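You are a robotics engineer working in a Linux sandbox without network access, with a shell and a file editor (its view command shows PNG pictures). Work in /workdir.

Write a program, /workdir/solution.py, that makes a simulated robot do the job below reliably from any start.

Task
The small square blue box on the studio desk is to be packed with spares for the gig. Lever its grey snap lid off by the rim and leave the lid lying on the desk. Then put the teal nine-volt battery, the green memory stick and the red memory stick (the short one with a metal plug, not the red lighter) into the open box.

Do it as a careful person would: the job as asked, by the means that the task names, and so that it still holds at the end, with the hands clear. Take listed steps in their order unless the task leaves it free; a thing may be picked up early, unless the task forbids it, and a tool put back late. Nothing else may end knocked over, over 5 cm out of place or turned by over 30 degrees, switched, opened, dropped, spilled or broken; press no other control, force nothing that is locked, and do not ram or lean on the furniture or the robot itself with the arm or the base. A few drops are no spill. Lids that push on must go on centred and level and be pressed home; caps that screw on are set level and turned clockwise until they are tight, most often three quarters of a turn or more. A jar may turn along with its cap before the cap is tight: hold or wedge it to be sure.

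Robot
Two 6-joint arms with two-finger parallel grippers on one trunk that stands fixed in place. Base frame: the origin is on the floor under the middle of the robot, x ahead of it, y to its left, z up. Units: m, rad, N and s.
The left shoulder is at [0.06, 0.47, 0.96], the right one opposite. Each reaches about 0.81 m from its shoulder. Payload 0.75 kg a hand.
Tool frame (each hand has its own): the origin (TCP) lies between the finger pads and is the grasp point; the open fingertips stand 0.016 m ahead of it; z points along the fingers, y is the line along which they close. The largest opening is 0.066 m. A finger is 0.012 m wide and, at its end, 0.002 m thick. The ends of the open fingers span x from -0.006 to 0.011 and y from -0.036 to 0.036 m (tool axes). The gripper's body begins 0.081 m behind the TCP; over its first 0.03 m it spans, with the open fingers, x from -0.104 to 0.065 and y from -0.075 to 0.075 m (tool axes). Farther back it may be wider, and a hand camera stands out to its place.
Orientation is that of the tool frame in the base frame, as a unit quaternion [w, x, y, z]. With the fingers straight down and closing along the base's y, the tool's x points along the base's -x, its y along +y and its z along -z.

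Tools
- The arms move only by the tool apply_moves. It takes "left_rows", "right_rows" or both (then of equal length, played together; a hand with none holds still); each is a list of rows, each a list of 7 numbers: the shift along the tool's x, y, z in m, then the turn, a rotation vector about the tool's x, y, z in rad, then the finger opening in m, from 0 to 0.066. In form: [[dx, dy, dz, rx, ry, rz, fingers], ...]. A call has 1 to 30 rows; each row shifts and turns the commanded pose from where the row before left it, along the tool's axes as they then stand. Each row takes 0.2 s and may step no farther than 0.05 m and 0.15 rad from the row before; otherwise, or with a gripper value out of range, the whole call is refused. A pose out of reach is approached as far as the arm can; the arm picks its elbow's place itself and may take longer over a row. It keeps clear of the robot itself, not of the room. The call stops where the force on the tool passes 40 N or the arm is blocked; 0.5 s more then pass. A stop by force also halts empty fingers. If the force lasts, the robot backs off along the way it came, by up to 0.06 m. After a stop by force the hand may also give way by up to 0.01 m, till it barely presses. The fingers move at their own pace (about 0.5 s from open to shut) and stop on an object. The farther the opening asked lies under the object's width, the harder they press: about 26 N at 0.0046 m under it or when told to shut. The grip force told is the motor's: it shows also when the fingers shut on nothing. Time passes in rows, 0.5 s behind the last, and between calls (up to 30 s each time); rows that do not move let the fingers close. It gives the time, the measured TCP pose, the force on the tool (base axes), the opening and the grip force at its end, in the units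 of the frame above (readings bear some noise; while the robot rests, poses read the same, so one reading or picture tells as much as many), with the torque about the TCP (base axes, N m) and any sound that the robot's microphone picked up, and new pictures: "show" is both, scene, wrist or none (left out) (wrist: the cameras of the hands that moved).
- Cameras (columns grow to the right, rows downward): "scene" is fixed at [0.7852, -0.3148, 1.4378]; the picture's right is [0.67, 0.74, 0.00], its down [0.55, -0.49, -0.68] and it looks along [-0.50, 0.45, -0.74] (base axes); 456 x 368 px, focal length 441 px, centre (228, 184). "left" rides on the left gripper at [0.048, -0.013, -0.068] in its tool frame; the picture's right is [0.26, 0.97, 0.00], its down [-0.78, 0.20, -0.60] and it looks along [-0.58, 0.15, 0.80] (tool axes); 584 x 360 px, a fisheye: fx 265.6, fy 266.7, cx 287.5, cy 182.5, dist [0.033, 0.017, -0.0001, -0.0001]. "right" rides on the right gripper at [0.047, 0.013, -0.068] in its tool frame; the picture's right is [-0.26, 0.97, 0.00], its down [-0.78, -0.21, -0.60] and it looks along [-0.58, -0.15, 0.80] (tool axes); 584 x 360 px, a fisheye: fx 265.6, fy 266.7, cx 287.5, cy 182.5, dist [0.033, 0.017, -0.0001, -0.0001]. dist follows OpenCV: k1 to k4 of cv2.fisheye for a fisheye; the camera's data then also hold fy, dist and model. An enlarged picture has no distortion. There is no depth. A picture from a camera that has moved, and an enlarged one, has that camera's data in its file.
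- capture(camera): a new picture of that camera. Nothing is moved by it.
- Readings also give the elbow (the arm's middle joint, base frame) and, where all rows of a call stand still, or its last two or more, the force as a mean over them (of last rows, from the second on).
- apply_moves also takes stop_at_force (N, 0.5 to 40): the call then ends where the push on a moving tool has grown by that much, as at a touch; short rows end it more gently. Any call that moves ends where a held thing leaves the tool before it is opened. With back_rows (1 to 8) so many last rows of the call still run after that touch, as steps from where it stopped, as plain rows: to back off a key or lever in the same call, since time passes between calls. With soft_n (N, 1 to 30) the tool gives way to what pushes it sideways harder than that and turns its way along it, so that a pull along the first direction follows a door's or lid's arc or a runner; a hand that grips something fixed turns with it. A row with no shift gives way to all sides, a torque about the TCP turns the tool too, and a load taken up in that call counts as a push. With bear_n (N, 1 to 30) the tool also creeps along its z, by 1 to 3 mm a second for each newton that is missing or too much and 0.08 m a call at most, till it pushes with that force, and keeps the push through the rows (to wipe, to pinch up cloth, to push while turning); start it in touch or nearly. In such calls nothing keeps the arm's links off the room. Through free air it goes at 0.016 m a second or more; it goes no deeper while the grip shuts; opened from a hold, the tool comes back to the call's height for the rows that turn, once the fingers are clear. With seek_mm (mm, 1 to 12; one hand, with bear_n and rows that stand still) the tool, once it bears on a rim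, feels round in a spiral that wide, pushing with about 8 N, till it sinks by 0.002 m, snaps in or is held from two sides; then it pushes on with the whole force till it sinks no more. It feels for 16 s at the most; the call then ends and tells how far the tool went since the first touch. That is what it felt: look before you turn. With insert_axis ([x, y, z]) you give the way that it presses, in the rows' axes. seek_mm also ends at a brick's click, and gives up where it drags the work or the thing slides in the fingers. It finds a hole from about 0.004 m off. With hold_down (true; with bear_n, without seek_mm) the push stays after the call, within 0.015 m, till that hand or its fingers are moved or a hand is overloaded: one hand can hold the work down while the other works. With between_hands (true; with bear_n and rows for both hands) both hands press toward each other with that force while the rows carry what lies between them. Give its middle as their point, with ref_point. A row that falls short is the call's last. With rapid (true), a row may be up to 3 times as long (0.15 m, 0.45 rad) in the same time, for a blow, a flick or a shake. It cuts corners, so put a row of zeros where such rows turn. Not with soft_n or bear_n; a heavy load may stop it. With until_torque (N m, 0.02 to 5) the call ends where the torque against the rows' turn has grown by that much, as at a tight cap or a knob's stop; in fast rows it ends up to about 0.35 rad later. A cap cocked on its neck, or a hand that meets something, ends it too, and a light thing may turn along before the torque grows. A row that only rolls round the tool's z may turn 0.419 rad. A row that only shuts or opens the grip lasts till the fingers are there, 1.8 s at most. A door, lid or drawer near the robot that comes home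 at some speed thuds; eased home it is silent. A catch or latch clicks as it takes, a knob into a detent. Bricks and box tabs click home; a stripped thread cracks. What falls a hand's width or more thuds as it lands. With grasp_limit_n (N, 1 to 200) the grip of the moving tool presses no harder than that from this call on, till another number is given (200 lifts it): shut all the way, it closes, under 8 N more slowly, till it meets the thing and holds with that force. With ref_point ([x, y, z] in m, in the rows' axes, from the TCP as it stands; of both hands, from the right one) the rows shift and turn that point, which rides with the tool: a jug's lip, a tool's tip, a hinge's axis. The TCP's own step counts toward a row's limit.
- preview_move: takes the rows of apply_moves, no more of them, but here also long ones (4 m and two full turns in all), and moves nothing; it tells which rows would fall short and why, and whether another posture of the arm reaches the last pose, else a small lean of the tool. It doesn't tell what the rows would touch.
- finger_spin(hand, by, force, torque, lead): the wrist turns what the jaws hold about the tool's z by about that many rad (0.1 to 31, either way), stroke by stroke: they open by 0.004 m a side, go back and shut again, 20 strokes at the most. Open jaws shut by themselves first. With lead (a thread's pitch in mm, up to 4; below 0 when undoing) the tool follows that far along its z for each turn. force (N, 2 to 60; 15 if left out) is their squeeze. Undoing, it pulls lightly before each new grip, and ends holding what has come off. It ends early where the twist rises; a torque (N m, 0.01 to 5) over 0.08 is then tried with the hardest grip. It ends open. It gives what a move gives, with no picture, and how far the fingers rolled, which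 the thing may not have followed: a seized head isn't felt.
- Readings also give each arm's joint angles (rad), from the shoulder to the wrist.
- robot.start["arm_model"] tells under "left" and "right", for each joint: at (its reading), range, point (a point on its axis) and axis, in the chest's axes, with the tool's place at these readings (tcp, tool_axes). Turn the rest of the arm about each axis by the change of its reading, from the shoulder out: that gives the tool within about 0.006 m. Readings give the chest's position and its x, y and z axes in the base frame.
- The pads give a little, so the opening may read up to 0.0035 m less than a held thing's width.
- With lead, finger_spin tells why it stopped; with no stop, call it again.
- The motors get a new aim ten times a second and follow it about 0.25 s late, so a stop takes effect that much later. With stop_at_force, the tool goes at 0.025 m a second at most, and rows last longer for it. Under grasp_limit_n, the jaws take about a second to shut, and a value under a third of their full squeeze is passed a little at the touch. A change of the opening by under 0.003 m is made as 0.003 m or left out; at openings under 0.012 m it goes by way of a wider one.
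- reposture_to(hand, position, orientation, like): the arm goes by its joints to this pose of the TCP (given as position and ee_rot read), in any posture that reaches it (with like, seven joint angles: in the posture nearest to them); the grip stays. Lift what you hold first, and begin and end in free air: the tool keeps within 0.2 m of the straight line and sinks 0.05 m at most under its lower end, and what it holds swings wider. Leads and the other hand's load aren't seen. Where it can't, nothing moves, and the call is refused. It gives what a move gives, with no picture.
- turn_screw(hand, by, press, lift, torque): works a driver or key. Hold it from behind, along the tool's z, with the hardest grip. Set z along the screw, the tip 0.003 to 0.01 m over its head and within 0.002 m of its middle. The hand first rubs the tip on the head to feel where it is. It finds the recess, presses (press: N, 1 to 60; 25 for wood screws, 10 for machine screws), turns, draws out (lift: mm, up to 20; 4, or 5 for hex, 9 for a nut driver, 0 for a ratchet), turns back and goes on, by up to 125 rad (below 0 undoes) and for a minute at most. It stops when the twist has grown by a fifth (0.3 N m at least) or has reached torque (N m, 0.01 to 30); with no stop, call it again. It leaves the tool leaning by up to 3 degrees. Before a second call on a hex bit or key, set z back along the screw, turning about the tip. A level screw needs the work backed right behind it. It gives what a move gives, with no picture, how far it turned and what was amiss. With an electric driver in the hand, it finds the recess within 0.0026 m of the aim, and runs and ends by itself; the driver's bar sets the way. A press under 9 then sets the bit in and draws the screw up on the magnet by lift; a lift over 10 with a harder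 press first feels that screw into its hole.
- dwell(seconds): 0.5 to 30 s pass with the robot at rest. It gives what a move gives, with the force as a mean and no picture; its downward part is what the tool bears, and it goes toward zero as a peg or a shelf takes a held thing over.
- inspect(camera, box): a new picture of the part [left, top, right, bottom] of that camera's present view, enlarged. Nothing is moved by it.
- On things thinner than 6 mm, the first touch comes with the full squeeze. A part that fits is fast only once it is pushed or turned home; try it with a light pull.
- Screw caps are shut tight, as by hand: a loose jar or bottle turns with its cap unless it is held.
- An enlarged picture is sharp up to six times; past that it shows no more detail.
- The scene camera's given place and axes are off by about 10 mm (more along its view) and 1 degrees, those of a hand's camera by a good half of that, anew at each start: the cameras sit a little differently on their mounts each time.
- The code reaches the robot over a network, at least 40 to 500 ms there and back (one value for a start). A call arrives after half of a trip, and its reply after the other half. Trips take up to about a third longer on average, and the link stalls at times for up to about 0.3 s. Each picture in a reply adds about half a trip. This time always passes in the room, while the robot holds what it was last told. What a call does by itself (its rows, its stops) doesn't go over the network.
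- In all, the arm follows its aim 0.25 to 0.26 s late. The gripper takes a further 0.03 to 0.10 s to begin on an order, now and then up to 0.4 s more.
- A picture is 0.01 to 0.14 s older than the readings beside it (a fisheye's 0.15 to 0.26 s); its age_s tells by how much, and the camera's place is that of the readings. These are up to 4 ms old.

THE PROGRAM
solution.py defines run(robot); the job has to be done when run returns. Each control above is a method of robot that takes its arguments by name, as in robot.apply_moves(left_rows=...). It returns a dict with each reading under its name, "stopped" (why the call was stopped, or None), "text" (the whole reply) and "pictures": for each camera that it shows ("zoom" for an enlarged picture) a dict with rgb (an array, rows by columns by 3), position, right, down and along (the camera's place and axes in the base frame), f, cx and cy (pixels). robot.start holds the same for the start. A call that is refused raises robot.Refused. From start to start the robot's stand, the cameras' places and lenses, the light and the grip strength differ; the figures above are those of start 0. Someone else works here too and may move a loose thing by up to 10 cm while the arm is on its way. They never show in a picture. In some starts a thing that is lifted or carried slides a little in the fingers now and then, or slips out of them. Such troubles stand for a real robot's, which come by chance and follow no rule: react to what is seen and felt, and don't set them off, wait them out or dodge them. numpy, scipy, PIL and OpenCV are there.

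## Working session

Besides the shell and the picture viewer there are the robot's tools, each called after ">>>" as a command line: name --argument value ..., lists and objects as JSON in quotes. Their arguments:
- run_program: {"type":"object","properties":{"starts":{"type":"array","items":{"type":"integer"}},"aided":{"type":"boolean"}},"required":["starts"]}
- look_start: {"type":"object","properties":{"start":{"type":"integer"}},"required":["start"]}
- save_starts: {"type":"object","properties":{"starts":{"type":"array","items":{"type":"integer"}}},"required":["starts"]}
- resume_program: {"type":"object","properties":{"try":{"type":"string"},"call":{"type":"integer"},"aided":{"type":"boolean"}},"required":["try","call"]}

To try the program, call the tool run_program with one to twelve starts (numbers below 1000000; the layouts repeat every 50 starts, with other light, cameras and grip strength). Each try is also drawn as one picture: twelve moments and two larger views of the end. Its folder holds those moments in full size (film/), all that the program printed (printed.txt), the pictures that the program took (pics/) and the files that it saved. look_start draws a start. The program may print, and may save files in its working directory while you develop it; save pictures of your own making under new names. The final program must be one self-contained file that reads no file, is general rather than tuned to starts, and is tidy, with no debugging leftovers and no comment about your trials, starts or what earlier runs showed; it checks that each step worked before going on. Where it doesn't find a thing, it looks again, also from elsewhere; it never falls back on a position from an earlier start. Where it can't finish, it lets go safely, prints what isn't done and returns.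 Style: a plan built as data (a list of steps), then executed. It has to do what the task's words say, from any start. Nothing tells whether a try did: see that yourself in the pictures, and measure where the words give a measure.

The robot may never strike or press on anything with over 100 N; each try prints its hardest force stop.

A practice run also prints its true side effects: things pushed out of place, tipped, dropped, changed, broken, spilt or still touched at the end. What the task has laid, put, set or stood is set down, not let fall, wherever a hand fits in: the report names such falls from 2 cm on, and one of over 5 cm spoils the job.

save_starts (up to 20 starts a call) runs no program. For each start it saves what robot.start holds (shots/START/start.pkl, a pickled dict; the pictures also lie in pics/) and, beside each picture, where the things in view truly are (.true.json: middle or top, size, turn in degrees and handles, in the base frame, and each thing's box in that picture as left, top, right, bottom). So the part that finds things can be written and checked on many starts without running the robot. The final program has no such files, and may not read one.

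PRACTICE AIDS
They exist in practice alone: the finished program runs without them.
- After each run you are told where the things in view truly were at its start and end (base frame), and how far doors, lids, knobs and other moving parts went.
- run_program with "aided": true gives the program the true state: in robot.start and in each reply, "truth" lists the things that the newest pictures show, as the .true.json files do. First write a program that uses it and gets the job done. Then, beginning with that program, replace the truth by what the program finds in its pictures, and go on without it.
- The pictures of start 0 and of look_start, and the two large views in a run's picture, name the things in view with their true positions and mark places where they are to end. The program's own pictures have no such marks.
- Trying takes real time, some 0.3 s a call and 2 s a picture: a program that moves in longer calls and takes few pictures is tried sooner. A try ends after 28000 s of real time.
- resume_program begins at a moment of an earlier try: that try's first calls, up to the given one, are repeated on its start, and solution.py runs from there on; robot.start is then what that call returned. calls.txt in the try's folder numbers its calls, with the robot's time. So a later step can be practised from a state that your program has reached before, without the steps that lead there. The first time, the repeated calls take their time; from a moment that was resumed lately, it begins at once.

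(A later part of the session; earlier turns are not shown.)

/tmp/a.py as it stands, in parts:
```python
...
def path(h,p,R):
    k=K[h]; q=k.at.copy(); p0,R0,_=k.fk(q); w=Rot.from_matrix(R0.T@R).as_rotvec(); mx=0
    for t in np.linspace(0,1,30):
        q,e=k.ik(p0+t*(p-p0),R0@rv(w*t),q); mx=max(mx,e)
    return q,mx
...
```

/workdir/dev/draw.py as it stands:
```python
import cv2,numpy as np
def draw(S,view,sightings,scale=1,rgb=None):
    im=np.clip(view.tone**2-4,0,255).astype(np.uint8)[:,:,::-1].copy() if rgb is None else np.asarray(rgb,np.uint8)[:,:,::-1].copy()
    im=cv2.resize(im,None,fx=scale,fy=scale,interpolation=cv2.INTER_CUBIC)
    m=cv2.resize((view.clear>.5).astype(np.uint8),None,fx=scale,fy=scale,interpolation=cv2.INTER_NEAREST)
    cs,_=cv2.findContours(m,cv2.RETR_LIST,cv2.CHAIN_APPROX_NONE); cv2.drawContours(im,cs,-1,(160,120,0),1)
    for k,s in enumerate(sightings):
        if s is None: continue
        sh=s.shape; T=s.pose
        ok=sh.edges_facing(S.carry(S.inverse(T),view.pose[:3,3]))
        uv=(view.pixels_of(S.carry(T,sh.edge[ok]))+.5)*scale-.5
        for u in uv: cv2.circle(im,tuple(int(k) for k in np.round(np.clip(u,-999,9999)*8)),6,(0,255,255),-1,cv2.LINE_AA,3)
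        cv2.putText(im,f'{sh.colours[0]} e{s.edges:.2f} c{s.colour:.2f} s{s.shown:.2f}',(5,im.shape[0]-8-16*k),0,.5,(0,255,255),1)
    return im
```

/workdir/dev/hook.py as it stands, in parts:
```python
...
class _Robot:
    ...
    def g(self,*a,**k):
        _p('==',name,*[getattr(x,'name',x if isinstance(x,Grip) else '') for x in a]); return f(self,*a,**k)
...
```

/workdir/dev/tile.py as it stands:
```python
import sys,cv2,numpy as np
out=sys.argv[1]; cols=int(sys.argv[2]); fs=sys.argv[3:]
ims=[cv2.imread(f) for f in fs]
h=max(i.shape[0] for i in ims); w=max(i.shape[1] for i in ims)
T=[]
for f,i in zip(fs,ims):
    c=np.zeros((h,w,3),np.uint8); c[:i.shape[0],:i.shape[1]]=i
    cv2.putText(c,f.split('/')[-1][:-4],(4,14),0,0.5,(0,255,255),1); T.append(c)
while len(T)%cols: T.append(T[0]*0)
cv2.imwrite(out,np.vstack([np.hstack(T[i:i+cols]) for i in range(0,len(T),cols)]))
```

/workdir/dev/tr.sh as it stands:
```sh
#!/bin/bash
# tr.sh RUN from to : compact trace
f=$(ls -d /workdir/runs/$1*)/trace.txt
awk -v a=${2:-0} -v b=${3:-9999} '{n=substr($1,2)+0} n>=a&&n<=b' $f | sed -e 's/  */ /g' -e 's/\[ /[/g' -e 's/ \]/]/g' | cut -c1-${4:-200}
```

```bash
cd /workdir && grep -l -i "pop" runs/*/printed.txt; for r in 023 024; do echo "--- $r"; cat runs/${r}_start5/solution.py | tail -42 | cut -c1-200; done 2>/dev/null | tail -48; cut -c1-200 runs/023_start5/printed.txt | head -40
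```

```text
runs/011_start2/printed.txt
runs/019_start5/printed.txt
--- 023
import sys; sys.path.insert(0,'/workdir/dev')
from lab import *
def run(robot):
    L=Lab2(robot,'/workdir/runs/019_start5/state5.pkl')
    L.report=lambda *a:None
    for i in range(2):
        a=0.002
        r=L.go('push',right=dict(d=[-0.5*a,a,0]),left=dict(d=[-0.4*a,-a,0]),show='scene' if i%2 else 'none')
        brief(r,i)
    for g in (0.041,0.037,0.034,0.031,0.028):
        r=L.go('pry',right={},left=dict(g=g),show='both'); brief(r,g)
        if r.get('heard'): break
--- 024
import sys; sys.path.insert(0,'/workdir/dev')
from lab import *
def run(robot):
    L=Lab2(robot,'/workdir/runs/019_start5/state5.pkl')
    L.report=lambda *a:None
    for i in range(2):
        a=0.002
        r=L.go('push',right=dict(d=[-0.5*a,a,-0.002]),left=dict(d=[-0.4*a,-a,0]),show='scene' if i%2 else 'none')
        brief(r,i)
    for i in range(9):
        r=L.go('pry',right=dict(d=[0,0,-0.001]),left=dict(d=[0.0006,0.0003,0.004]),show='scene'); brief(r,i)
        if r.get('heard'): break
    brief(L.go('look',right={},left={},show='both'))
0 l [437.6 114.4 810.8] F=[-10.6, 6.5, 6.2] w=45.0 ff=0.5 r [449.   32.7 821.9] F=[-12.9, -14.2, 6.9] w=18.0 ff=0.8  
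1 l [437.1 113.4 811.1] F=[-11.9, 9.9, 7.3] w=45.3 ff=0.6 r [449.1  33.6 822. ] F=[-13.4, -14.4, 7.3] w=18.3 ff=1.3  
      box [0.44, 0.08, 0.771] yaw -90.0 tilt 0 | box lid [0.44, 0.08, 0.803] yaw -90.0 tilt 0
0.041 l [438.7 114.4 810. ] F=[-10.1, 10.6, 6.0] w=41.8 ff=1.4 r [452.6  33.8 822.2] F=[3.2, -2.8, 5.5] w=17.0 ff=3.6  
      box [0.443, 0.081, 0.771] yaw -90.0 tilt 0 | box lid [0.443, 0.081, 0.803] yaw -90.0 tilt 0
0.037 l [439.2 115.3 809.6] F=[-9.8, 9.7, 4.2] w=37.2 ff=1.8 r [452.9  33.6 822.1] F=[3.2, -2.6, 5.8] w=17.0 ff=3.6  
      box [0.443, 0.08, 0.771] yaw -90.0 tilt 0 | box lid [0.443, 0.08, 0.803] yaw -90.0 tilt 0
0.034 l [440.4 116.  808.6] F=[-4.4, 8.8, 4.3] w=34.7 ff=1.4 r [453.   33.5 822.1] F=[3.1, -3.9, 6.4] w=17.0 ff=3.7  
      box [0.443, 0.08, 0.771] yaw -90.0 tilt 0 | box lid [0.443, 0.08, 0.803] yaw -90.0 tilt 0
0.031 l [440.7 116.5 808.6] F=[-9.2, 9.6, 5.4] w=31.3 ff=1.8 r [453.1  33.3 821.8] F=[-3.9, -7.9, 6.5] w=17.0 ff=3.1  
      box [0.444, 0.08, 0.771] yaw -90.0 tilt 0 | box lid [0.444, 0.08, 0.803] yaw -90.0 tilt 0
0.028 l [441.2 117.  808.5] F=[-6.0, 10.3, 4.3] w=28.8 ff=1.8 r [453.5  33.3 822. ] F=[-3.0, -9.0, 5.8] w=17.0 ff=3.7  
      box [0.444, 0.08, 0.771] yaw -90.0 tilt 0 | box lid [0.444, 0.08, 0.803] yaw -90.0 tilt 0
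```

```bash
cd /workdir && cut -c1-200 runs/024_start5/printed.txt | head -44; for r in 016 017 018; do echo "--- $r"; grep -i -B5 -A1 "pop" runs/${r}_start*/printed.txt | cut -c1-200 | head -8; done
```

```text
0 l [437.6 114.4 810.8] F=[-10.2, 6.4, 6.2] w=45.0 ff=0.5 r [449.7  33.2 821.9] F=[-6.2, -8.2, 6.9] w=18.0 ff=0.8  
1 l [437.7 114.1 810.8] F=[-12.2, 10.3, 6.2] w=45.3 ff=0.3 r [450.2  34.3 821.5] F=[-12.7, -16.7, 9.8] w=18.3 ff=1.0  
      box [0.441, 0.081, 0.771] yaw -90.0 tilt 0 | box lid [0.441, 0.081, 0.803] yaw -90.0 tilt 0
0 l [437.3 114.4 810.3] F=[-9.7, 8.4, 2.7] w=45.3 ff=1.1 r [450.6  34.8 821.3] F=[-13.4, -16.3, 11.0] w=18.6 ff=1.6  
      box [0.441, 0.081, 0.771] yaw -90.0 tilt 0 | box lid [0.441, 0.081, 0.803] yaw -90.0 tilt 0
1 l [436.3 114.8 809.5] F=[-5.8, 6.5, -1.5] w=45.3 ff=1.1 r [451.2  36.4 820. ] F=[0.0, -5.8, 9.1] w=21.7 ff=10.6  
      box [0.443, 0.082, 0.771] yaw -90.0 tilt 0 | box lid [0.443, 0.082, 0.803] yaw -90.0 tilt 0
2 l [437.7 116.4 809.3] F=[2.6, -0.4, 0.3] w=45.0 ff=0.3 r [452.4  36.2 821.6] F=[-3.9, -4.8, 1.5] w=18.3 ff=1.2  stopped in row 1 (right hand): the held thing left the tool; the commanded pose is now
      box [0.445, 0.083, 0.771] yaw -90.0 tilt 0 | box lid [0.445, 0.083, 0.803] yaw -90.0 tilt 0
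3 l [437.3 116.6 809.2] F=[-1.6, -0.2, -2.3] w=45.0 ff=0.0 r [452.5  36.3 821.7] F=[-3.2, -3.3, 0.8] w=18.3 ff=1.4  
      box [0.445, 0.083, 0.771] yaw -90.0 tilt 0 | box lid [0.445, 0.083, 0.803] yaw -90.0 tilt 0
4 l [436.  117.1 808.7] F=[2.9, -2.5, -6.6] w=45.0 ff=0.1 r [452.5  36.3 821.8] F=[-3.5, -4.0, 2.3] w=18.0 ff=1.6  
      box [0.445, 0.083, 0.771] yaw -90.0 tilt 0 | box lid [0.445, 0.083, 0.803] yaw -90.0 tilt 0
5 l [434.9 118.2 807.7] F=[4.9, -3.0, -10.3] w=45.0 ff=0.0 r [452.6  36.4 821.9] F=[-4.5, -5.1, 3.2] w=18.0 ff=0.0  
      box [0.445, 0.084, 0.771] yaw -90.0 tilt 0 | box lid [0.445, 0.084, 0.803] yaw -90.0 tilt 0
6 l [435.9 117.8 812.5] F=[6.1, -3.4, -10.6] w=45.0 ff=0.1 r [452.7  36.5 822. ] F=[-6.7, -5.6, 4.0] w=18.0 ff=1.0  
      box [0.445, 0.084, 0.771] yaw -90.0 tilt 0 | box lid [0.445, 0.084, 0.803] yaw -90.0 tilt 0
7 l [436.4 118.3 816.6] F=[6.7, -4.2, -9.4] w=45.0 ff=0.0 r [452.8  36.9 822.6] F=[0.6, -1.5, 3.3] w=17.7 ff=0.0  
      box [0.445, 0.085, 0.771] yaw -90.0 tilt 1 | box lid [0.445, 0.084, 0.804] yaw -90.0 tilt 1
8 l [436.8 118.8 820.2] F=[6.1, -4.4, -9.8] w=45.0 ff=0.2 r [452.8  36.9 822.5] F=[-6.1, -4.7, 3.1] w=17.7 ff=0.0  
      box [0.445, 0.084, 0.771] yaw -90.0 tilt 0 | box lid [0.445, 0.084, 0.803] yaw -90.0 tilt 0
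 l [436.8 118.8 820.4] F=[5.7, -4.2, -10.1] w=45.0 ff=0.0 r [452.9  36.9 822.4] F=[-5.0, -3.8, 4.5] w=17.7 ff=0.0  
      box [0.445, 0.084, 0.771] yaw -90.0 tilt 0 | box lid [0.445, 0.084, 0.803] yaw -90.0 tilt 0
--- 016
--- 017
--- 018
```

```bash
cd /workdir && grep -i -B16 -A3 "pop" runs/011_start2/printed.txt | cut -c1-220; tail -25 runs/011_start2/solution.py | cut -c1-200; echo; cut -c1-200 runs/010_start0/printed.txt | tail -30
```

```text
    r p=[0.3502 0.0353 0.8126] lag=[-1.7 -0.5  3.8] rot=[ 0.2 -0.  -0. ] F=[-5.1, -11.0, 7.3] w=0.0622 ff=0.1
    box [0.39, 0.08, 0.771] yaw -90.0 tilt 0 | box lid [0.39, 0.08, 0.803] yaw -90.0 tilt 0
    see left q=0.91/132 inbox=[51.4 47.2 89.3] dp=[ 3.5 -0.5  1.3] E=[-2.7 -0.8  0.6]
    see right q=0.86/143 inbox=[-45.5 -44.6  64.9] dp=[-5.7  0.1  2.3] E=[ 2.9  3.3 -1.7]
[4] down t=12.6  
    l p=[0.4217 0.117  0.8112] lag=[ 2.3 -0.4  5.9] rot=[-0.4 -0.6  0.1] F=[6.1, -2.4, 4.6] w=0.04 ff=0.0
    r p=[0.3677 0.0506 0.7937] lag=[-0.1 -0.1  4.1] rot=[-0.3 -0.1 -0.1] F=[-6.3, -12.0, 7.2] w=0.0622 ff=0.1
    box [0.39, 0.08, 0.771] yaw -90.0 tilt 0 | box lid [0.39, 0.08, 0.803] yaw -90.0 tilt 0
    see left q=0.92/108 inbox=[35.4 35.4 62.5] dp=[ 3.7 -1.6  1.3] E=[-1.9 -0.9  0.6]
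    see right q=0.77/91 inbox=[-28.6 -29.9  45.7] dp=[-6.3 -0.5  2. ] E=[ 3.9  2.5 -1.8]
[5] down t=14.2  
    l p=[0.4188 0.1131 0.8092] lag=[3.9 0.1 5.1] rot=[-0.1 -0.7 -0. ] F=[4.4, -0.7, 4.3] w=0.04 ff=0.1
    r p=[0.3728 0.0568 0.7938] lag=[-0.4 -0.5  4.2] rot=[-0.1 -0.2 -0. ] F=[-8.0, -13.9, 7.2] w=0.0622 ff=0.4
    box [0.391, 0.081, 0.771] yaw -90.0 tilt 0 | box lid [0.391, 0.081, 0.803] yaw -90.0 tilt 0
    see left q=0.83/95 inbox=[31.3 31.1 60.5] dp=[ 3.5 -1.   1.3] E=[-2.1 -0.9  0.7]
    see right q=0.75/83 inbox=[-24.4 -23.9  46.7] dp=[-6.2  0.3  2.9] E=[ 3.9  2.3 -1.7]
[6] push t=16.6  ['heard: pop']
    l p=[0.4193 0.114  0.8072] lag=[8.  4.6 3.1] rot=[-0.2 -0.7  0.4] F=[3.1, 3.2, 3.4] w=0.0392 ff=1.0
    r p=[0.3761 0.0594 0.7904] lag=[-0.6 -1.5  0.8] rot=[-0.3 -0.1 -0.2] F=[-6.6, -12.5, 6.5] w=0.0618 ff=1.2
    box [0.397, 0.087, 0.771] yaw -89.0 tilt 0 | box lid [0.392, 0.081, 0.803] yaw -88.0 tilt 1
import sys; sys.path.insert(0,'/workdir/dev')
from lab import *
def run(robot):
    L=Lab2(robot); L.calib()
    u=np.array([1,1,0])/2**.5; Z=np.array([0,0,1.])
    RA=aim(45,42); RB=aim(-135,52)
    a=lambda gap,z:(-u*(0.0495-0.031+0.0033+gap)+Z*z,RA,0.062)
    b=lambda gap,z:(u*(0.051-0.020+0.004+gap)+Z*z,RB,0.040)
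    L.to('over',left=b(0.04,0.12),right=a(0.06,0.11))
    L.to('over',left=b(0.025,0.07),right=a(0.03,0.05),step=0.015)
    L.to('down',left=b(0.008,0.048),right=a(0.010,0.033),step=0.01,comp=True)
    L.to('down',left=b(0.001,0.047),right=a(0.001,0.033),step=0.01,comp=True,show='both')
    L.save()
    def look(tag,**kw):
        r=L.go(tag,hold=2,show='both',**kw)
        for h in('left','right'):
            if h in r['pictures']: L.see(h,r,shift=10)
    look('push',left=dict(d=-u*0.005),right=dict(d=u*0.005),step=0.003)
    look('push',left=dict(d=-u*0.004),right=dict(d=u*0.004-Z*0.01),step=0.003)
    L.save()
    for i in range(4):
        look('lift',left=dict(d=Z*0.012),right=dict(d=-Z*0.005),step=0.004)

[7] push t=16.4  ['stops so far: 1, the hardest at 40 N']
    l p=[0.5467 0.1228 0.8295] lag=[ 5.1 30.2 57.1] rot=[-0.7 -5.   5.2] F=[0.7, 8.6, 11.4] w=0.0397 ff=0.1
    r p=[0.4944 0.0561 0.793 ] lag=[-3.9 -3.5 15.6] rot=[ 1.3 -1.1  0.9] F=[-13.1, -24.1, 13.4] w=0.0629 ff=2.3
    box [0.526, 0.067, 0.771] yaw -97.0 tilt 0 | box lid [0.526, 0.067, 0.803] yaw -97.0 tilt 0
    see left q=0.60/27 inbox=[ 21.7  48.8 108.4] dp=[  6.8 -10.   28.9] E=[ 1.9 -1.2 -1.9]
    see right q=0.72/81 inbox=[-25.8 -22.9  44.6] dp=[ 3.2 -8.7  1.6] E=[ 1.7  1.1 -1. ]
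[8] lift t=18.6  ['stops so far: 1, the hardest at 40 N']
    l p=[0.5411 0.1193 0.8309] lag=[-0.5 26.7 46.5] rot=[-0.3 -4.3  4.6] F=[6.3, 1.6, 4.9] w=0.0403 ff=0.1
    r p=[0.4951 0.0571 0.7921] lag=[-3.2 -2.5 19.7] rot=[ 1.  -1.7  1.4] F=[-8.4, -17.5, 13.6] w=0.0629 ff=4.4
    box [0.526, 0.068, 0.771] yaw -96.0 tilt 0 | box lid [0.526, 0.068, 0.803] yaw -96.0 tilt 0
    see left q=0.57/29 inbox=[ 20.3  42.5 119.5] dp=[  9.5 -11.1  38.6] E=[ 2.2 -1.9 -1.4]
    see right q=0.75/85 inbox=[-25.3 -22.8  43.5] dp=[ 3.4 -9.1  1.4] E=[ 1.6  1.3 -0.9]
[9] lift t=20.1 STOP stopped in row 3 (right hand): the held thing left the tool; the commanded pose is now the measured one ['stops so far: 1, the hardest at 40 N', 'stopped in row 3 (right hand): th
    l p=[0.5364 0.1137 0.8306] lag=[-5.2 21.1 34.2] rot=[-0.6 -4.1  3.8] F=[24.1, -15.2, 2.6] w=0.04 ff=0.1
    r p=[0.492  0.0587 0.7853] lag=[-6.3 -0.9 17.9] rot=[ 0.6 -1.3  1.8] F=[-1.9, -5.1, 0.0] w=0.0617 ff=0.1
    box [0.527, 0.071, 0.771] yaw -98.0 tilt 0 | box lid [0.527, 0.071, 0.803] yaw -98.0 tilt 0
    see left q=0.58/34 inbox=[  9.1  31.8 109.5] dp=[  4.  -12.5  28.9] E=[-0.5  0.7 -0.4]
    see right q=0.73/82 inbox=[-26.8 -25.   37.7] dp=[ 4.9 -8.7  2.4] E=[ 1.9  1.5 -0.6]
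[10] lift t=22.4  ['stops so far: 1, the hardest at 40 N']
    l p=[0.5353 0.1161 0.832 ] lag=[ -1.1   2.4 -10.6] rot=[ 0.6  0.7 -0. ] F=[-3.4, 1.1, -6.0] w=0.0403 ff=0.2
    r p=[0.4929 0.0587 0.7863] lag=[0.9 0.  6. ] rot=[ 0.2 -0.2 -0.2] F=[-1.5, -2.0, 2.8] w=0.0617 ff=0.1
    box [0.526, 0.074, 0.771] yaw -98.0 tilt 0 | box lid [0.526, 0.074, 0.803] yaw -98.0 tilt 0
    see left q=0.60/33 inbox=[  7.   34.  103.8] dp=[ 2.4 -9.4 21.8] E=[-0.9  0.2 -0.4]
    see right q=0.75/86 inbox=[-25.1 -27.6  37.6] dp=[ 4.3 -8.6  1.3] E=[ 1.7  1.2 -0.6]
[11] lift t=24.8  ['stops so far: 1, the hardest at 40 N']
    l p=[0.5342 0.1167 0.8386] lag=[ -2.2   3.  -16. ] rot=[0.9 1.1 0. ] F=[5.0, -3.5, -6.9] w=0.0403 ff=0.0
    r p=[0.4938 0.0591 0.7857] lag=[ 1.8  0.4 10.4] rot=[ 0.4 -0.4 -0.3] F=[-6.8, -11.8, 9.8] w=0.0617 ff=0.2
    box [0.526, 0.074, 0.771] yaw -98.0 tilt 0 | box lid [0.526, 0.074, 0.803] yaw -98.0 tilt 0
    see left q=0.62/31 inbox=[  2.6  37.4 101.9] dp=[-0.4 -6.  13.3] E=[-1.2 -0.  -0.5]
    see right q=0.76/86 inbox=[-24.5 -27.2  37. ] dp=[ 4.2 -8.6  1.3] E=[ 1.5  1.3 -0.5]
```

```bash
cd /workdir && python3 dev/tile.py viz/t.png 2 runs/026_start5/v012_018_SHUT_BOX.jpg runs/026_start5/v012_019_SHUT_BOX.jpg runs/026_start5/v084*BOX.jpg; head -30 runs/026_start5/calls.txt | cut -c1-150
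```

```text
1 1.4 s apply_moves
2 2.9 s apply_moves
3 4.4 s apply_moves
4 5.4 s capture
5 8.6 s apply_moves
6 10.6 s apply_moves
7 13.1 s apply_moves
8 13.5 s capture
9 16.3 s apply_moves
10 18.7 s apply_moves
11 20.7 s apply_moves
12 22.4 s apply_moves
13 23.8 s apply_moves
14 24.7 s apply_moves
15 25.4 s apply_moves
16 27.0 s apply_moves
17 28.3 s apply_moves
18 29.1 s apply_moves
19 29.9 s apply_moves
20 30.7 s apply_moves
21 31.5 s apply_moves
22 32.3 s apply_moves
23 33.5 s apply_moves
24 34.9 s apply_moves
25 36.2 s apply_moves
26 37.8 s apply_moves
27 39.2 s apply_moves
28 40.5 s apply_moves
29 43.1 s apply_moves
30 45.7 s apply_moves
```

View /workdir/viz/t.png

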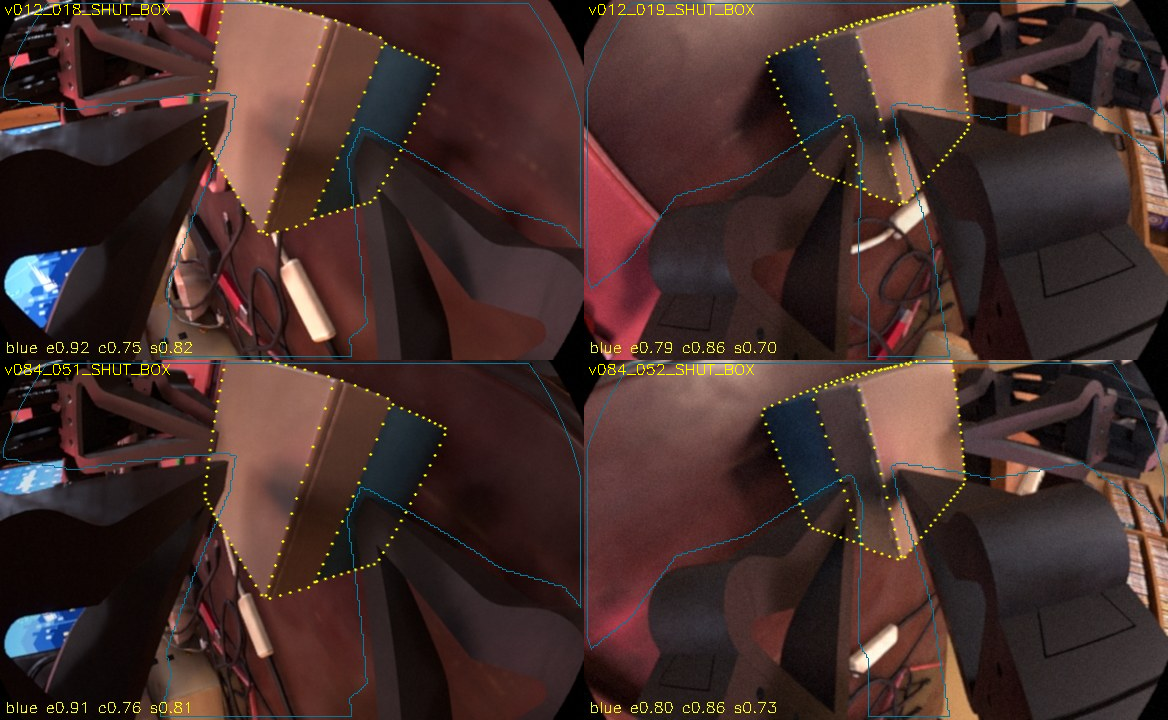

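```bash
cd /workdir && dev/tr.sh 026 12 22 | grep " l \[" | sed -e 's/lag\[[^]]*\]//g' | cut -c1-150; cat > dev/exp.py <<'EOF'
import numpy as np
from scipy.spatial.transform import Rotation as R
np.set_printoptions(precision=1,suppress=True,linewidth=200)
class X:
    """relative moves in base axes from a resumed state"""
    def __init__(s,robot,gl=0.045,gr=0.018):
        s.r=robot; s.last=robot.start; s.g=dict(left=gl,right=gr); s.n=0; s.tot=dict(left=np.zeros(3),right=np.zeros(3)); s.tp=''
        s.rot={h:s.R(h) for h in s.g}
    def R(s,h):
        w,x,y,z=s.last[h+'_ee_rot']; return R.from_quat([x,y,z,w]).as_matrix()
    def p(s,h): return np.array(s.last[h+'_position'])*1e3
    def go(s,l=(0,0,0),r=(0,0,0),gl=None,gr=None,n=1,tag='',show='scene',wl=(0,0,0),wr=(0,0,0),quiet=False,**kw):
        if gl is not None: s.g['left']=gl/1e3
        if gr is not None: s.g['right']=gr/1e3
        rows={}
        for h,d,w in(('left',l,wl),('right',r,wr)):
            d=np.array(d,float); s.tot[h]+=d; rows[h+'_rows']=[]
            for k in range(n):
                t=s.rot[h].T@np.radians(w)/n
                rows[h+'_rows'].append([*(s.rot[h].T@d/1e3/n),*t,s.g[h]]); s.rot[h]=s.rot[h]@R.from_rotvec(t).as_matrix()
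        a=s.last=s.r.apply_moves(**rows,show=show,**kw); s.n+=1
        t=' '.join(f"{t['name'][-3:]} {','.join(str(round(k*1e3)) for k in t['centre'])} y{t['yaw']:.0f} t{t['tilt']}" for t in a.get('truth') or [] if t['name'][:4]=='ear ')
        f=lambda v:','.join(f'{k:.0f}' for k in v)
        if not quiet or a.get('heard'): print(s.n,tag,' '.join(f"{h[0]} {','.join(f'{k:.1f}' for k in s.p(h))} c{f(s.tot[h])} F{f(a[h+'_ft_force'])} w{a[h+'_gripper_width']*1e3:.1f} f{a[h+'_finger_force']:.0f} |" for h in s.g),t if t!=s.tp else '',a.get('heard') or '',(a['stopped'] or '')[15:55])
        s.tp=t
        return bool(a.get('heard'))
EOF
cp solution.py dev/solution_026.py
cat > solution.py <<'EOF'
import sys; sys.path.insert(0,'/workdir/dev')
from exp import *
def run(robot):
    x=X(robot)
    for i in range(20):
        if x.go(l=(-1,-2,0.5 if i>3 else 0),r=(-1.5,2,0)): break
EOF
```

```text
[12] l [437.2 116.6 810.7]  w45.0 f0 F[-11. 8. 6.] r [451.6 32.2 821.8]  w18.3 f1 F[-13. -14. 8.] 
[13] l [436.4 114.6 809.8]  w45.0 f0 F[-13. 8. 7.] r [451.3 33.9 822.]  w18.3 f1 F[-13. -14. 8.] 
[14] l [438.3 114. 809.8]  w45.3 f2 F[-3. 7. 6.] r [450.8 34.7 821.8]  w18.3 f1 F[-13. -16. 7.] 
[15] l [440.4 113.8 810.2]  w45.3 f1 F[2. 6. 3.] r [451.4 35. 821.6]  w18.6 f1 F[-14. -18. 8.] 
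[16] l [440.9 113.9 809.1]  w45.6 f2 F[5. 5. 3.] r [455.4 35.2 821.8]  w18.3 f8 F[-8. -14. 8.] 
[18] l [439.3 113.8 806.6]  w45.6 f2 F[5. 7. 0.] r [458.4 34.9 822.7]  w17.0 f2 F[4. -8. 7.] 
[19] l [439.3 113.7 806.6]  w45.6 f2 F[8. 9. 1.] r [458.4 34.9 822.3]  w17.0 f3 F[6. -8. 6.] 
[20] l [439.4 113.7 806.3]  w45.9 f2 F[10. 10. 1.] r [458.6 35.1 821.9]  w17.0 f4 F[7. -9. 8.] 
[21] l [439.5 113.6 805.6]  w45.9 f3 F[10. 11. 3.] r [458.8 35.2 821.8]  w17.0 f3 F[7. -12. 8.] 
[22] l [439.4 113.8 804.8]  w45.9 f2 F[10. 13. 1.] r [459.1 35.4 821.8]  w17.4 f4 F[-1. -22. 10.] 
```

>>> resume_program --try "026_start5" --call 12 --aided true

```text
start 5: the program ran to its end; ended at 40 s after 20 calls; force stops 1, the hardest at 40 N; side effects: pick tub is still touched; pick tub lid is still touched; picture: runs/027_start5/film.png
truly, at the start (base frame, m): ear plug box middle [0.44, 0.08, 0.771], turned -90.0 degrees; nine volt battery middle [0.48, -0.14, 0.792], turned -90.0 degrees; memory stick middle [0.426, -0.08, 0.787], turned -90.0 degrees; memory stick middle [0.516, -0.07, 0.787], turned -90.0 degrees; laptop lid middle [0.476, -0.191, 0.78], turned to -0.0 degrees (shut 0.0, open 103.0); ear plug box lid middle [0.44, 0.08, 0.803], turned -90.0 degrees; laptop middle [0.483, -0.191, 0.761], turned -86.0 degrees; white adapter lead middle [0.515, 0.027, 0.759]; usb plug middle [0.516, 0.02, 0.754], turned 80.0 degrees; jack plug middle [0.572, 0.006, 0.754], turned 13.0 degrees; usb plug middle [0.624, -0.019, 0.754], turned 38.0 degrees; video adapter middle [0.57, 0.115, 0.755], turned 76.0 degrees; loose usb cable middle [0.61, 0.131, 0.755]
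truly, at the end (base frame, m): ear plug box middle [0.449, 0.084, 0.771], turned -88.0 degrees; nine volt battery middle [0.48, -0.14, 0.792], turned -90.0 degrees; memory stick middle [0.426, -0.08, 0.787], turned -90.0 degrees; memory stick middle [0.516, -0.07, 0.787], turned -90.0 degrees; ear plug box lid middle [0.449, 0.084, 0.804], turned -88.0 degrees; white adapter lead middle [0.515, 0.027, 0.759]; usb plug middle [0.516, 0.02, 0.754], turned 80.0 degrees; video adapter middle [0.57, 0.115, 0.755], turned 76.0 degrees; jack plug middle [0.572, 0.006, 0.754], turned 13.0 degrees; loose usb cable middle [0.61, 0.131, 0.755]; usb plug middle [0.624, -0.019, 0.754], turned 38.0 degrees; usb plug middle [0.627, 0.265, 0.754], turned -62.0 degrees; laptop lid middle [0.476, -0.191, 0.78], turned to -0.0 degrees (shut 0.0, open 103.0); laptop middle [0.483, -0.191, 0.761], turned -86.0 degrees; loose audio cable middle [0.702, 0.108, 0.763]; lighter middle [0.699, 0.032, 0.757], turned -164.0 degrees
truly, parts that move: laptop lid turns from 0 (shut) to 103 (open) degrees: -0 at the start, -0 to -0 on the way, -0 at the end; kick fader slides from 0 (shut) to 80 (open) mm: -0 at the start, -0 to -0 on the way, -0 at the end; first f key turns from 0 (shut) to 4 (open) degrees: -0 at the start, -0 to -0 on the way, -0 at the end; snare fader slides from 0 (shut) to 80 (open) mm: -0 at the start, -0 to -0 on the way, -0 at the end; first g key turns from 0 (shut) to 4 (open) degrees: -0 at the start, -0 to -0 on the way, -0 at the end; first f sharp key turns from 0 (shut) to 6 (open) degrees: -0 at the start, -0 to -0 on the way, -0 at the end; hats fader slides from 0 (shut) to 80 (open) mm: -0 at the start, -0 to -0 on the way, -0 at the end; first g sharp key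 turns from 0 (shut) to 6 (open) degrees: -0 at the start, -0 to -0 on the way, -0 at the end
2 | r 451.1,34.8,821.8 c-4,6,0 F-12,-16,9 w17.4 f8 |   
4  l 439.6,113.7,809.7 c-4,-8,0 F-3,10,5 w45.6 f2 | r 451.4,34.9,821.9 c-6,8,0 F-11,-18,11 w17.4 f9 |   
5  l 440.0,113.9,809.3 c-5,-10,0 F-2,11,4 w45.9 f2 | r 451.8,35.1,822.1 c-8,10,0 F-11,-19,8 w17.4 f8 | box 441,81,771 y-90 t0 lid 441,81,803 y-90 t0  
6  l 440.6,114.0,808.9 c-6,-12,1 F1,12,5 w45.6 f2 | r 452.5,35.2,821.7 c-9,12,0 F-11,-22,10 w17.0 f8 | box 442,81,771 y-90 t0 lid 442,81,803 y-90 t0  
7  l 441.3,113.9,808.6 c-7,-14,2 F3,13,4 w45.9 f2 | r 452.9,35.3,821.7 c-10,14,0 F-12,-25,12 w17.0 f8 | box 442,82,771 y-90 t0 lid 442,82,803 y-90 t0  
8  l 441.8,114.0,808.2 c-8,-16,2 F-2,17,6 w45.9 f2 | r 453.6,35.4,821.7 c-12,16,0 F-12,-27,12 w17.0 f8 |   
9  l 442.3,114.2,807.5 c-9,-18,2 F1,18,6 w45.9 f3 | r 454.1,35.6,821.7 c-14,18,0 F-15,-28,13 w17.0 f8 | box 443,82,771 y-90 t0 lid 443,82,803 y-90 t0  
10  l 443.7,115.3,807.1 c-10,-20,3 F1,-0,1 w45.0 f0 | r 455.4,35.9,822.0 c-15,20,0 F-3,-4,2 w17.0 f8 | box 444,83,771 y-90 t0 lid 444,82,803 y-90 t0  1 (right hand): the force on the tool pa
11  l 443.9,115.4,807.1 c-11,-22,4 F0,3,1 w45.3 f1 | r 455.5,35.9,822.2 c-16,22,0 F-3,-4,2 w16.7 f6 | box 444,83,771 y-90 t0 lid 444,83,803 y-90 t0  
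12  l 444.4,115.0,807.1 c-12,-24,4 F5,2,-1 w45.3 f1 | r 455.5,35.9,822.3 c-18,24,0 F-7,-11,4 w16.4 f6 |   
13  l 444.7,115.0,806.7 c-13,-26,4 F1,8,1 w45.6 f1 | r 455.8,36.1,822.4 c-20,26,0 F-4,-10,3 w16.4 f6 | box 445,83,771 y-90 t0 lid 445,83,803 y-90 t0  
14  l 445.1,115.1,806.8 c-14,-28,5 F3,8,2 w45.6 f2 | r 455.8,36.4,822.5 c-21,28,0 F-10,-19,5 w16.4 f6 |   
15  l 445.7,115.2,806.2 c-15,-30,6 F6,8,0 w45.6 f2 | r 456.8,36.4,822.5 c-22,30,0 F-4,-14,5 w16.4 f5 | box 446,83,771 y-90 t0 lid 446,83,803 y-90 t0  
16  l 446.0,115.2,806.0 c-16,-32,6 F6,9,-0 w45.6 f2 | r 457.3,36.5,822.6 c-24,32,0 F-5,-18,5 w16.4 f6 | box 446,83,771 y-89 t0 lid 446,83,803 y-89 t0  
17  l 446.3,115.5,805.6 c-17,-34,6 F4,12,0 w45.9 f3 | r 457.8,36.6,822.6 c-26,34,0 F-11,-24,7 w16.4 f5 | box 447,83,771 y-89 t0 lid 447,83,803 y-89 t0  
18  l 446.8,115.5,805.2 c-18,-36,7 F7,13,-0 w45.9 f3 | r 458.6,37.1,822.8 c-27,36,0 F-11,-27,7 w16.4 f6 | box 447,83,771 y-89 t0 lid 447,84,803 y-89 t0  
19  l 447.3,115.5,805.0 c-19,-38,8 F8,15,-1 w46.2 f3 | r 459.7,37.2,823.4 c-28,38,0 F-14,-29,9 w16.4 f6 | box 448,84,771 y-88 t1 lid 448,84,804 y-88 t1  
20  l 447.6,115.4,804.6 c-20,-40,8 F10,16,-1 w46.2 f4 | r 460.2,37.3,823.5 c-30,40,0 F-10,-29,8 w16.4 f5 | box 449,84,771 y-88 t1 lid 449,84,804 y-88 t1
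```

```bash
cd /workdir && cat > solution.py <<'EOF'
import sys; sys.path.insert(0,'/workdir/dev')
from exp import *
def run(robot):
    # right fingers shut, tip on the lid's side at ~55 mm, nothing on the top
    x=X(robot)
    x.go(r=(0,-6,0),gr=0,n=4)
    x.go(l=(-2,-8,-6),r=(-1,6,-14),n=3,show='both')
    for i in range(13):
        if x.go(l=(-1,-2,0) if i>2 else (0,0,0),r=(-1,2,0),gl=x.last['left_gripper_width']*1e3): break
    x.go(show='both')
EOF
```

```text
(no output)
```

>>> resume_program --try "026_start5" --call 11 --aided true

```text
start 5: the program ran to its end; ended at 35 s after 16 calls; force stops 1, the hardest at 40 N; side effects: pick tub is still touched; pick tub lid is still touched; picture: runs/028_start5/film.png
truly, at the start (base frame, m): ear plug box middle [0.44, 0.08, 0.771], turned -90.0 degrees; nine volt battery middle [0.48, -0.14, 0.792], turned -90.0 degrees; memory stick middle [0.426, -0.08, 0.787], turned -90.0 degrees; memory stick middle [0.516, -0.07, 0.787], turned -90.0 degrees; laptop lid middle [0.476, -0.191, 0.78], turned to -0.0 degrees (shut 0.0, open 103.0); ear plug box lid middle [0.44, 0.08, 0.803], turned -90.0 degrees; laptop middle [0.483, -0.191, 0.761], turned -86.0 degrees; white adapter lead middle [0.515, 0.027, 0.759]; usb plug middle [0.516, 0.02, 0.754], turned 80.0 degrees; jack plug middle [0.572, 0.006, 0.754], turned 13.0 degrees; usb plug middle [0.624, -0.019, 0.754], turned 38.0 degrees; video adapter middle [0.57, 0.115, 0.755], turned 76.0 degrees; loose usb cable middle [0.61, 0.131, 0.755]
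truly, at the end (base frame, m): ear plug box middle [0.447, 0.082, 0.778], turned -89.0 degrees; nine volt battery middle [0.48, -0.14, 0.792], turned -90.0 degrees; memory stick middle [0.426, -0.08, 0.787], turned -90.0 degrees; memory stick middle [0.516, -0.07, 0.787], turned -90.0 degrees; ear plug box lid middle [0.447, 0.089, 0.809], turned -89.0 degrees; white adapter lead middle [0.515, 0.027, 0.759]; usb plug middle [0.516, 0.02, 0.754], turned 80.0 degrees; video adapter middle [0.57, 0.115, 0.755], turned 76.0 degrees; jack plug middle [0.572, 0.006, 0.754], turned 13.0 degrees; loose usb cable middle [0.61, 0.131, 0.755]; usb plug middle [0.624, -0.019, 0.754], turned 38.0 degrees; laptop lid middle [0.476, -0.191, 0.78], turned to -0.0 degrees (shut 0.0, open 103.0); usb plug middle [0.627, 0.265, 0.754], turned -62.0 degrees; laptop middle [0.483, -0.191, 0.761], turned -86.0 degrees; loose audio cable middle [0.702, 0.108, 0.763]; lighter middle [0.699, 0.032, 0.757], turned -164.0 degrees
truly, parts that move: laptop lid turns from 0 (shut) to 103 (open) degrees: -0 at the start, -0 to -0 on the way, -0 at the end; kick fader slides from 0 (shut) to 80 (open) mm: -0 at the start, -0 to -0 on the way, -0 at the end; first f key turns from 0 (shut) to 4 (open) degrees: -0 at the start, -0 to -0 on the way, -0 at the end; snare fader slides from 0 (shut) to 80 (open) mm: -0 at the start, -0 to -0 on the way, -0 at the end; first g key turns from 0 (shut) to 4 (open) degrees: -0 at the start, -0 to -0 on the way, -0 at the end; first f sharp key turns from 0 (shut) to 6 (open) degrees: -0 at the start, -0 to -0 on the way, -0 at the end; hats fader slides from 0 (shut) to 80 (open) mm: -0 at the start, -0 to -0 on the way, -0 at the end; first g sharp key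 turns from 0 (shut) to 6 (open) degrees: -0 at the start, -0 to -0 on the way, -0 at the end
1  l 439.8,124.5,816.8 c0,0,0 F-12,7,6 w45.0 f0 | r 453.0,24.3,830.8 c0,-6,0 F5,6,1 w0.0 f23 | box 440,80,771 y-90 t0 lid 440,80,803 y-90 t0  
2  l 436.1,117.8,810.5 c-2,-8,-6 F-13,8,6 w45.0 f0 | r 450.6,25.0,816.8 c-1,0,-14 F-13,-12,6 w0.0 f23 |   
3  l 436.3,117.6,810.6 c-2,-8,-6 F-12,7,7 w45.0 f0 | r 450.2,27.3,817.4 c-2,2,-14 F-13,-12,6 w0.0 f23 |   
4  l 436.4,117.3,810.4 c-2,-8,-6 F-12,7,6 w45.0 f0 | r 449.2,28.8,817.1 c-3,4,-14 F-13,-14,6 w0.0 f22 | box 440,82,771 y-90 t0 lid 440,82,803 y-90 t0  
5  l 437.0,117.3,810.5 c-2,-8,-6 F-10,7,6 w45.0 f0 | r 448.2,30.6,816.5 c-4,6,-14 F-14,-14,6 w0.0 f23 | box 440,84,771 y-90 t0 lid 440,84,803 y-90 t0  
6  l 437.5,116.9,810.3 c-3,-10,-6 F-10,8,7 w45.0 f0 | r 448.5,30.9,816.5 c-5,8,-14 F-14,-16,6 w0.0 f22 | box 439,83,771 y-90 t1 lid 439,84,804 y-90 t1  
7  l 437.1,115.5,809.8 c-4,-12,-6 F-8,8,7 w45.3 f1 | r 448.7,32.6,816.5 c-6,10,-14 F-14,-17,7 w0.0 f23 | box 440,80,777 y-90 t10 lid 440,86,808 y-90 t10  
8  l 437.5,115.6,809.2 c-5,-14,-6 F-12,11,6 w45.3 f1 | r 449.3,32.8,816.8 c-7,12,-14 F-14,-19,6 w0.0 f22 | box 440,81,777 y-90 t10 lid 440,86,808 y-90 t10  
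9  l 437.9,115.5,808.9 c-6,-16,-6 F-14,14,6 w45.6 f2 | r 449.8,33.1,816.9 c-8,14,-14 F-14,-20,8 w0.0 f23 | box 441,81,777 y-90 t10 lid 441,86,808 y-90 t10  
10  l 438.8,115.7,807.9 c-7,-18,-6 F-11,16,6 w45.6 f2 | r 451.2,33.8,817.3 c-9,16,-14 F-12,-20,9 w0.0 f23 | box 442,81,777 y-89 t10 lid 442,87,809 y-89 t10  
11  l 439.3,115.8,807.8 c-8,-20,-6 F-10,16,7 w45.6 f2 | r 451.7,34.0,817.4 c-10,18,-14 F-15,-25,10 w0.0 f22 | box 442,81,777 y-89 t11 lid 442,87,809 y-89 t11  
12  l 440.1,115.6,807.9 c-9,-22,-6 F-6,18,8 w45.6 f1 | r 452.8,34.1,817.3 c-11,20,-14 F-15,-28,11 w0.0 f23 | box 443,81,777 y-89 t11 lid 443,87,809 y-89 t11  
13  l 440.8,115.8,807.8 c-10,-24,-6 F-7,22,10 w45.6 f2 | r 453.3,34.4,817.9 c-12,22,-14 F-16,-30,10 w0.0 f23 | box 444,81,777 y-89 t11 lid 444,88,809 y-89 t11  
14  l 441.7,115.8,807.8 c-11,-26,-6 F-6,23,10 w45.6 f2 | r 454.9,35.0,818.6 c-13,24,-14 F-17,-34,12 w0.0 f22 | box 445,82,778 y-89 t12 lid 445,88,809 y-89 t12  
15  l 443.0,116.6,807.4 c-12,-28,-6 F2,0,0 w45.3 f0 | r 456.0,34.9,819.0 c-14,26,-14 F-2,-2,-0 w0.0 f23 | box 447,82,778 y-89 t12 lid 447,89,809 y-89 t12  1 (right hand): the force on the tool pa
16  l 443.1,116.8,807.4 c-12,-28,-6 F2,-1,0 w45.0 f1 | r 456.0,34.8,819.0 c-14,26,-14 F-2,-2,-0 w0.0 f23 |
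```

```bash
cd /workdir && for r in 005_start0 006_start0 008_start0 009_start0 010_start0 012_start2 013_start5 014_start5 015_start5 016_start5 017_start5 018_start2; do echo "--- $r"; grep -v "^import\|^from\|^def run\|^ *$" runs/$r/solution.py | tail -11 | cut -c1-170; done 2>/dev/null | head -130
```

```text
--- 005_start0
        print(r['left_position'],r['left_ee_rot'],r['time'])
    # side look
    R2=Rot.from_rotvec([-1.0,0,0]).as_matrix()@Rot.from_rotvec([0,0,-np.pi/2]).as_matrix()@DOWN
    print(R2)
    p2=box+[0,0.10,0.06]
    pm=box+[0,0.12,0.15]
    rows=rows_to(p1,DOWN,pm,R2,0.066)
    print(robot.preview_move(left_rows=rows)['text'])
    r=robot.apply_moves(left_rows=rows,show='both'); print(pm,r['text'])
    r=robot.apply_moves(left_rows=rows_to(pm,R2,p2,R2,0.066),show='both'); print(p2,r['text'])
    r=robot.inspect(camera='left',box=[200,40,400,240]); print(r['text'],{k:v for k,v in r['pictures']['zoom'].items() if k!='rgb'},r['pictures']['zoom']['rgb'].shape)
--- 006_start0
    b=np.array(L.truth('ear plug box')[0]['centre']); b[2]=0.75
    u=np.array([-1,1,0])/2**.5
    R=aim(-45,90)
    p=b+u*(0.051-0.018)+[0,0,0.12]
    L.go('over',left=dict(p=p,R=R),hold=2,show='both')
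    L.go('down',left=dict(d=[0,0,-0.06]),step=0.01,hold=2,show='both')
    L.go('close',left=dict(g=0.0),hold=3,show='both',grasp_limit_n=10)
    L.zoom('scene',[230,165,340,275])
    L.go('lift',left=dict(d=[0,0,0.025]),step=0.005,hold=2,show='both')
    L.zoom('scene',[230,165,340,275])
    L.go('lower',left=dict(d=[0,0,-0.025]),step=0.005,hold=2,show='both')
--- 008_start0
    L=Lab2(robot); L.calib()
    u=np.array([-1,1,0])/2**.5
    R=aim(-45,90); p=u*(0.051-0.016)
    L.to('over',left=(p+[0,0,0.11],R,0.066))
    L.to('over',left=(p+[0,0,0.075],R,0.066),step=0.015)
    L.to('down',left=(p+[0,0,0.046],R,0.066),step=0.01,comp=True)
    L.to('down',left=(p+[0,0,0.046],R,0.066),step=0.01,comp=True)
    L.go('close',left=dict(g=0.0),hold=3,show='both',grasp_limit_n=10)
    L.go('lift',left=dict(d=[0,0,0.025]),step=0.005,hold=2,show='both')
    L.zoom('scene',[230,165,340,275])
    L.go('lower',left=dict(d=[0,0,-0.025]),step=0.005,hold=2,show='both')
--- 009_start0
    pl=np.array([0.49,0.2,0.93]); pr=np.array([0.45,-0.12,0.93])
    Rl=DOWN; Rr=aim(45,40)
    L.go('a',left=dict(p=pl,R=Rl),right=dict(p=pr,R=Rr),hold=2)
    for ax in range(3):
        for d in(4,4,4,8,8,-4,-4,-4,-8,-8,-8,-8,4,4,8):
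            v=np.eye(3)[ax]*d/1000
            L.go('s',left=dict(d=v),right=dict(d=v),hold=2)
    for ax in range(3):
        for d in(2,2,4,-2,-2,-4,-4,4):
            Q=rv(np.eye(3)[ax]*np.radians(d))
            L.go('r',left=dict(R=Q@L.R['left']),right=dict(R=Q@L.R['right']),hold=2)
--- 010_start0
    L.save()
    def look(tag,**kw):
        r=L.go(tag,hold=2,show='both',**kw)
        for h in('left','right'):
            if h in r['pictures']: L.see(h,r,shift=10)
    look('push',left=dict(d=-u*0.006),right=dict(d=u*0.006),step=0.003)
    look('push',left=dict(d=-u*0.006),right=dict(d=u*0.006-Z*0.01),step=0.003)
    L.save()
    for i in range(4):
        look('lift',left=dict(d=Z*0.012),right=dict(d=-Z*0.005),step=0.004)
    L.zoom('scene',[230,165,340,275])
--- 012_start2
    L=Lab2(robot,'/workdir/runs/011_start2/state5.pkl')
    u=np.array([1,1,0])/2**.5; Z=np.array([0,0,1.])
    L.report=lambda *a:None
    for i in range(16):
        r=L.go('push',right=dict(d=u*0.0007),left=dict(d=[0,0,0]))
        f=lambda h:f"{h[0]} s={np.array(r[h+'_position'])@u*1e3:.1f} z={r[h+'_position'][2]} Fu={np.array(r[h+'_ft_force'])@u:.1f} Fz={r[h+'_ft_force'][2]} ff={r[h+'_fing
        print(i,f('left'),f('right'),r.get('heard'))
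    print(r.keys())
--- 013_start5
    L=Lab2(robot); L.calib()
    P=30; RL=aim(-90,P,90); RR=aim(90,42,0); w=0.045
    up=RL[:,1]*np.sign(RL[2,1])
    lt=lambda y,z:(np.array([0,y,z])+up*w/2,RL,w)
    rt=lambda y,z:(np.array([0,y,z]),RR,0.04)
    L.to('over',left=lt(0.085,0.11),right=rt(-0.075,0.11))
    L.to('over',left=lt(0.065,0.06),right=rt(-0.06,0.075),comp=True)
    L.to('down',left=lt(0.048,0.039),right=rt(-0.047,0.050),comp=True)
    L.to('near',left=lt(0.039,0.037),right=rt(-0.041,0.046),comp=True,show='both')
    L.save()
    print(L.last['left_joint angles'],L.last['right_joint angles'],RL)
--- 014_start5
    L=Lab2(robot); L.calib()
    P=30; RL=aim(-90,P,-90); RR=aim(90,42,0); w=0.045
    up=RL[:,1]*np.sign(RL[2,1])
    lt=lambda y,z:(np.array([0,y,z])+up*w/2,RL,w)
    rt=lambda y,z:(np.array([0,y,z]),RR,0.04)
    L.to('over',left=lt(0.085,0.11),right=rt(-0.075,0.11))
    L.to('over',left=lt(0.065,0.06),right=rt(-0.06,0.075),comp=True)
    L.to('down',left=lt(0.048,0.039),right=rt(-0.047,0.050),comp=True)
    L.to('near',left=lt(0.039,0.037),right=rt(-0.041,0.046),comp=True,show='both')
    L.save()
    print(L.last['left_joint angles'],L.last['right_joint angles'],RL)
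--- 015_start5
    L=Lab2(robot,'/workdir/runs/014_start5/state5.pkl')
    L.report=lambda *a:None
    for i in range(16):
        r=L.go('push',right=dict(d=[0,0.001,0]),left=dict(d=[0,-0.001,0]),show='scene' if i%4==3 else 'none')
        brief(r,i)
        if r.get('heard'): break
    brief(L.go('look',right={},left={},show='both'))
--- 016_start5
    L=Lab2(robot,'/workdir/runs/014_start5/state5.pkl')
    L.report=lambda *a:None
    for a in (0.006,0.010,0.016):
        r=L.go('push',right=dict(d=[-0.5*a,a,0]),left=dict(d=[-0.4*a,-a,0]),n=1,show='scene')
        brief(r,a)
        if r.get('heard'): break
        r=L.go('back',right=dict(d=[0.5*a,-a,0]),left=dict(d=[0.4*a,a,0]),n=1,show='scene')
        brief(r,'back')
    brief(L.go('look',right={},left={},show='both'))
--- 017_start5
    L.to('down',left=lt(0.048,0.039),right=rt(-0.049,0.057),comp=True)
    L.to('near',left=lt(0.038,0.037),right=rt(-0.040,0.053),comp=True,show='both')
    L.save()
    L.report=lambda *a:None
    for i in range(10):
        a=0.002
        r=L.go('push',right=dict(d=[-0.5*a,a,0]),left=dict(d=[-0.4*a,-a,0]),show='scene' if i%2 else 'none')
        brief(r,i)
        if r.get('heard'): break
    brief(L.go('look',right={},left={},show='both'))
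    L.save()
--- 018_start2
    L=Lab2(robot); b=L.box[:3,3]
    L.report=lambda *a:None
    def one(h,r,i=''): print(i,np.round(np.array(r[h+'_position'])*1e3,1),r[h+'_ft_force'],r[h+'_gripper_width'],r[h+'_finger_force'],r.get('heard') or '',r['stopped'] or
    for name,p in(('lid',b+[0,0,0.064]),('desk',b+[-0.02,0.11,0])):
        L.go('',left=dict(p=p+[0,0,0.10],R=DOWN,g=0.04))
        one('left',L.go('',left=dict(p=p+[0,0,0.025]),step=0.015),name)
```

```bash
cd /workdir && cat > solution.py <<'EOF'
import sys; sys.path.insert(0,'/workdir/dev')
from exp import *
def run(robot):
    x=X(robot)
    for i in range(12):
        if x.go(r=(0,0,-4),gl=x.last['left_gripper_width']*1e3,gr=x.last['right_gripper_width']*1e3): break
    x.go(show='both')
EOF
```

```text
(no output)
```

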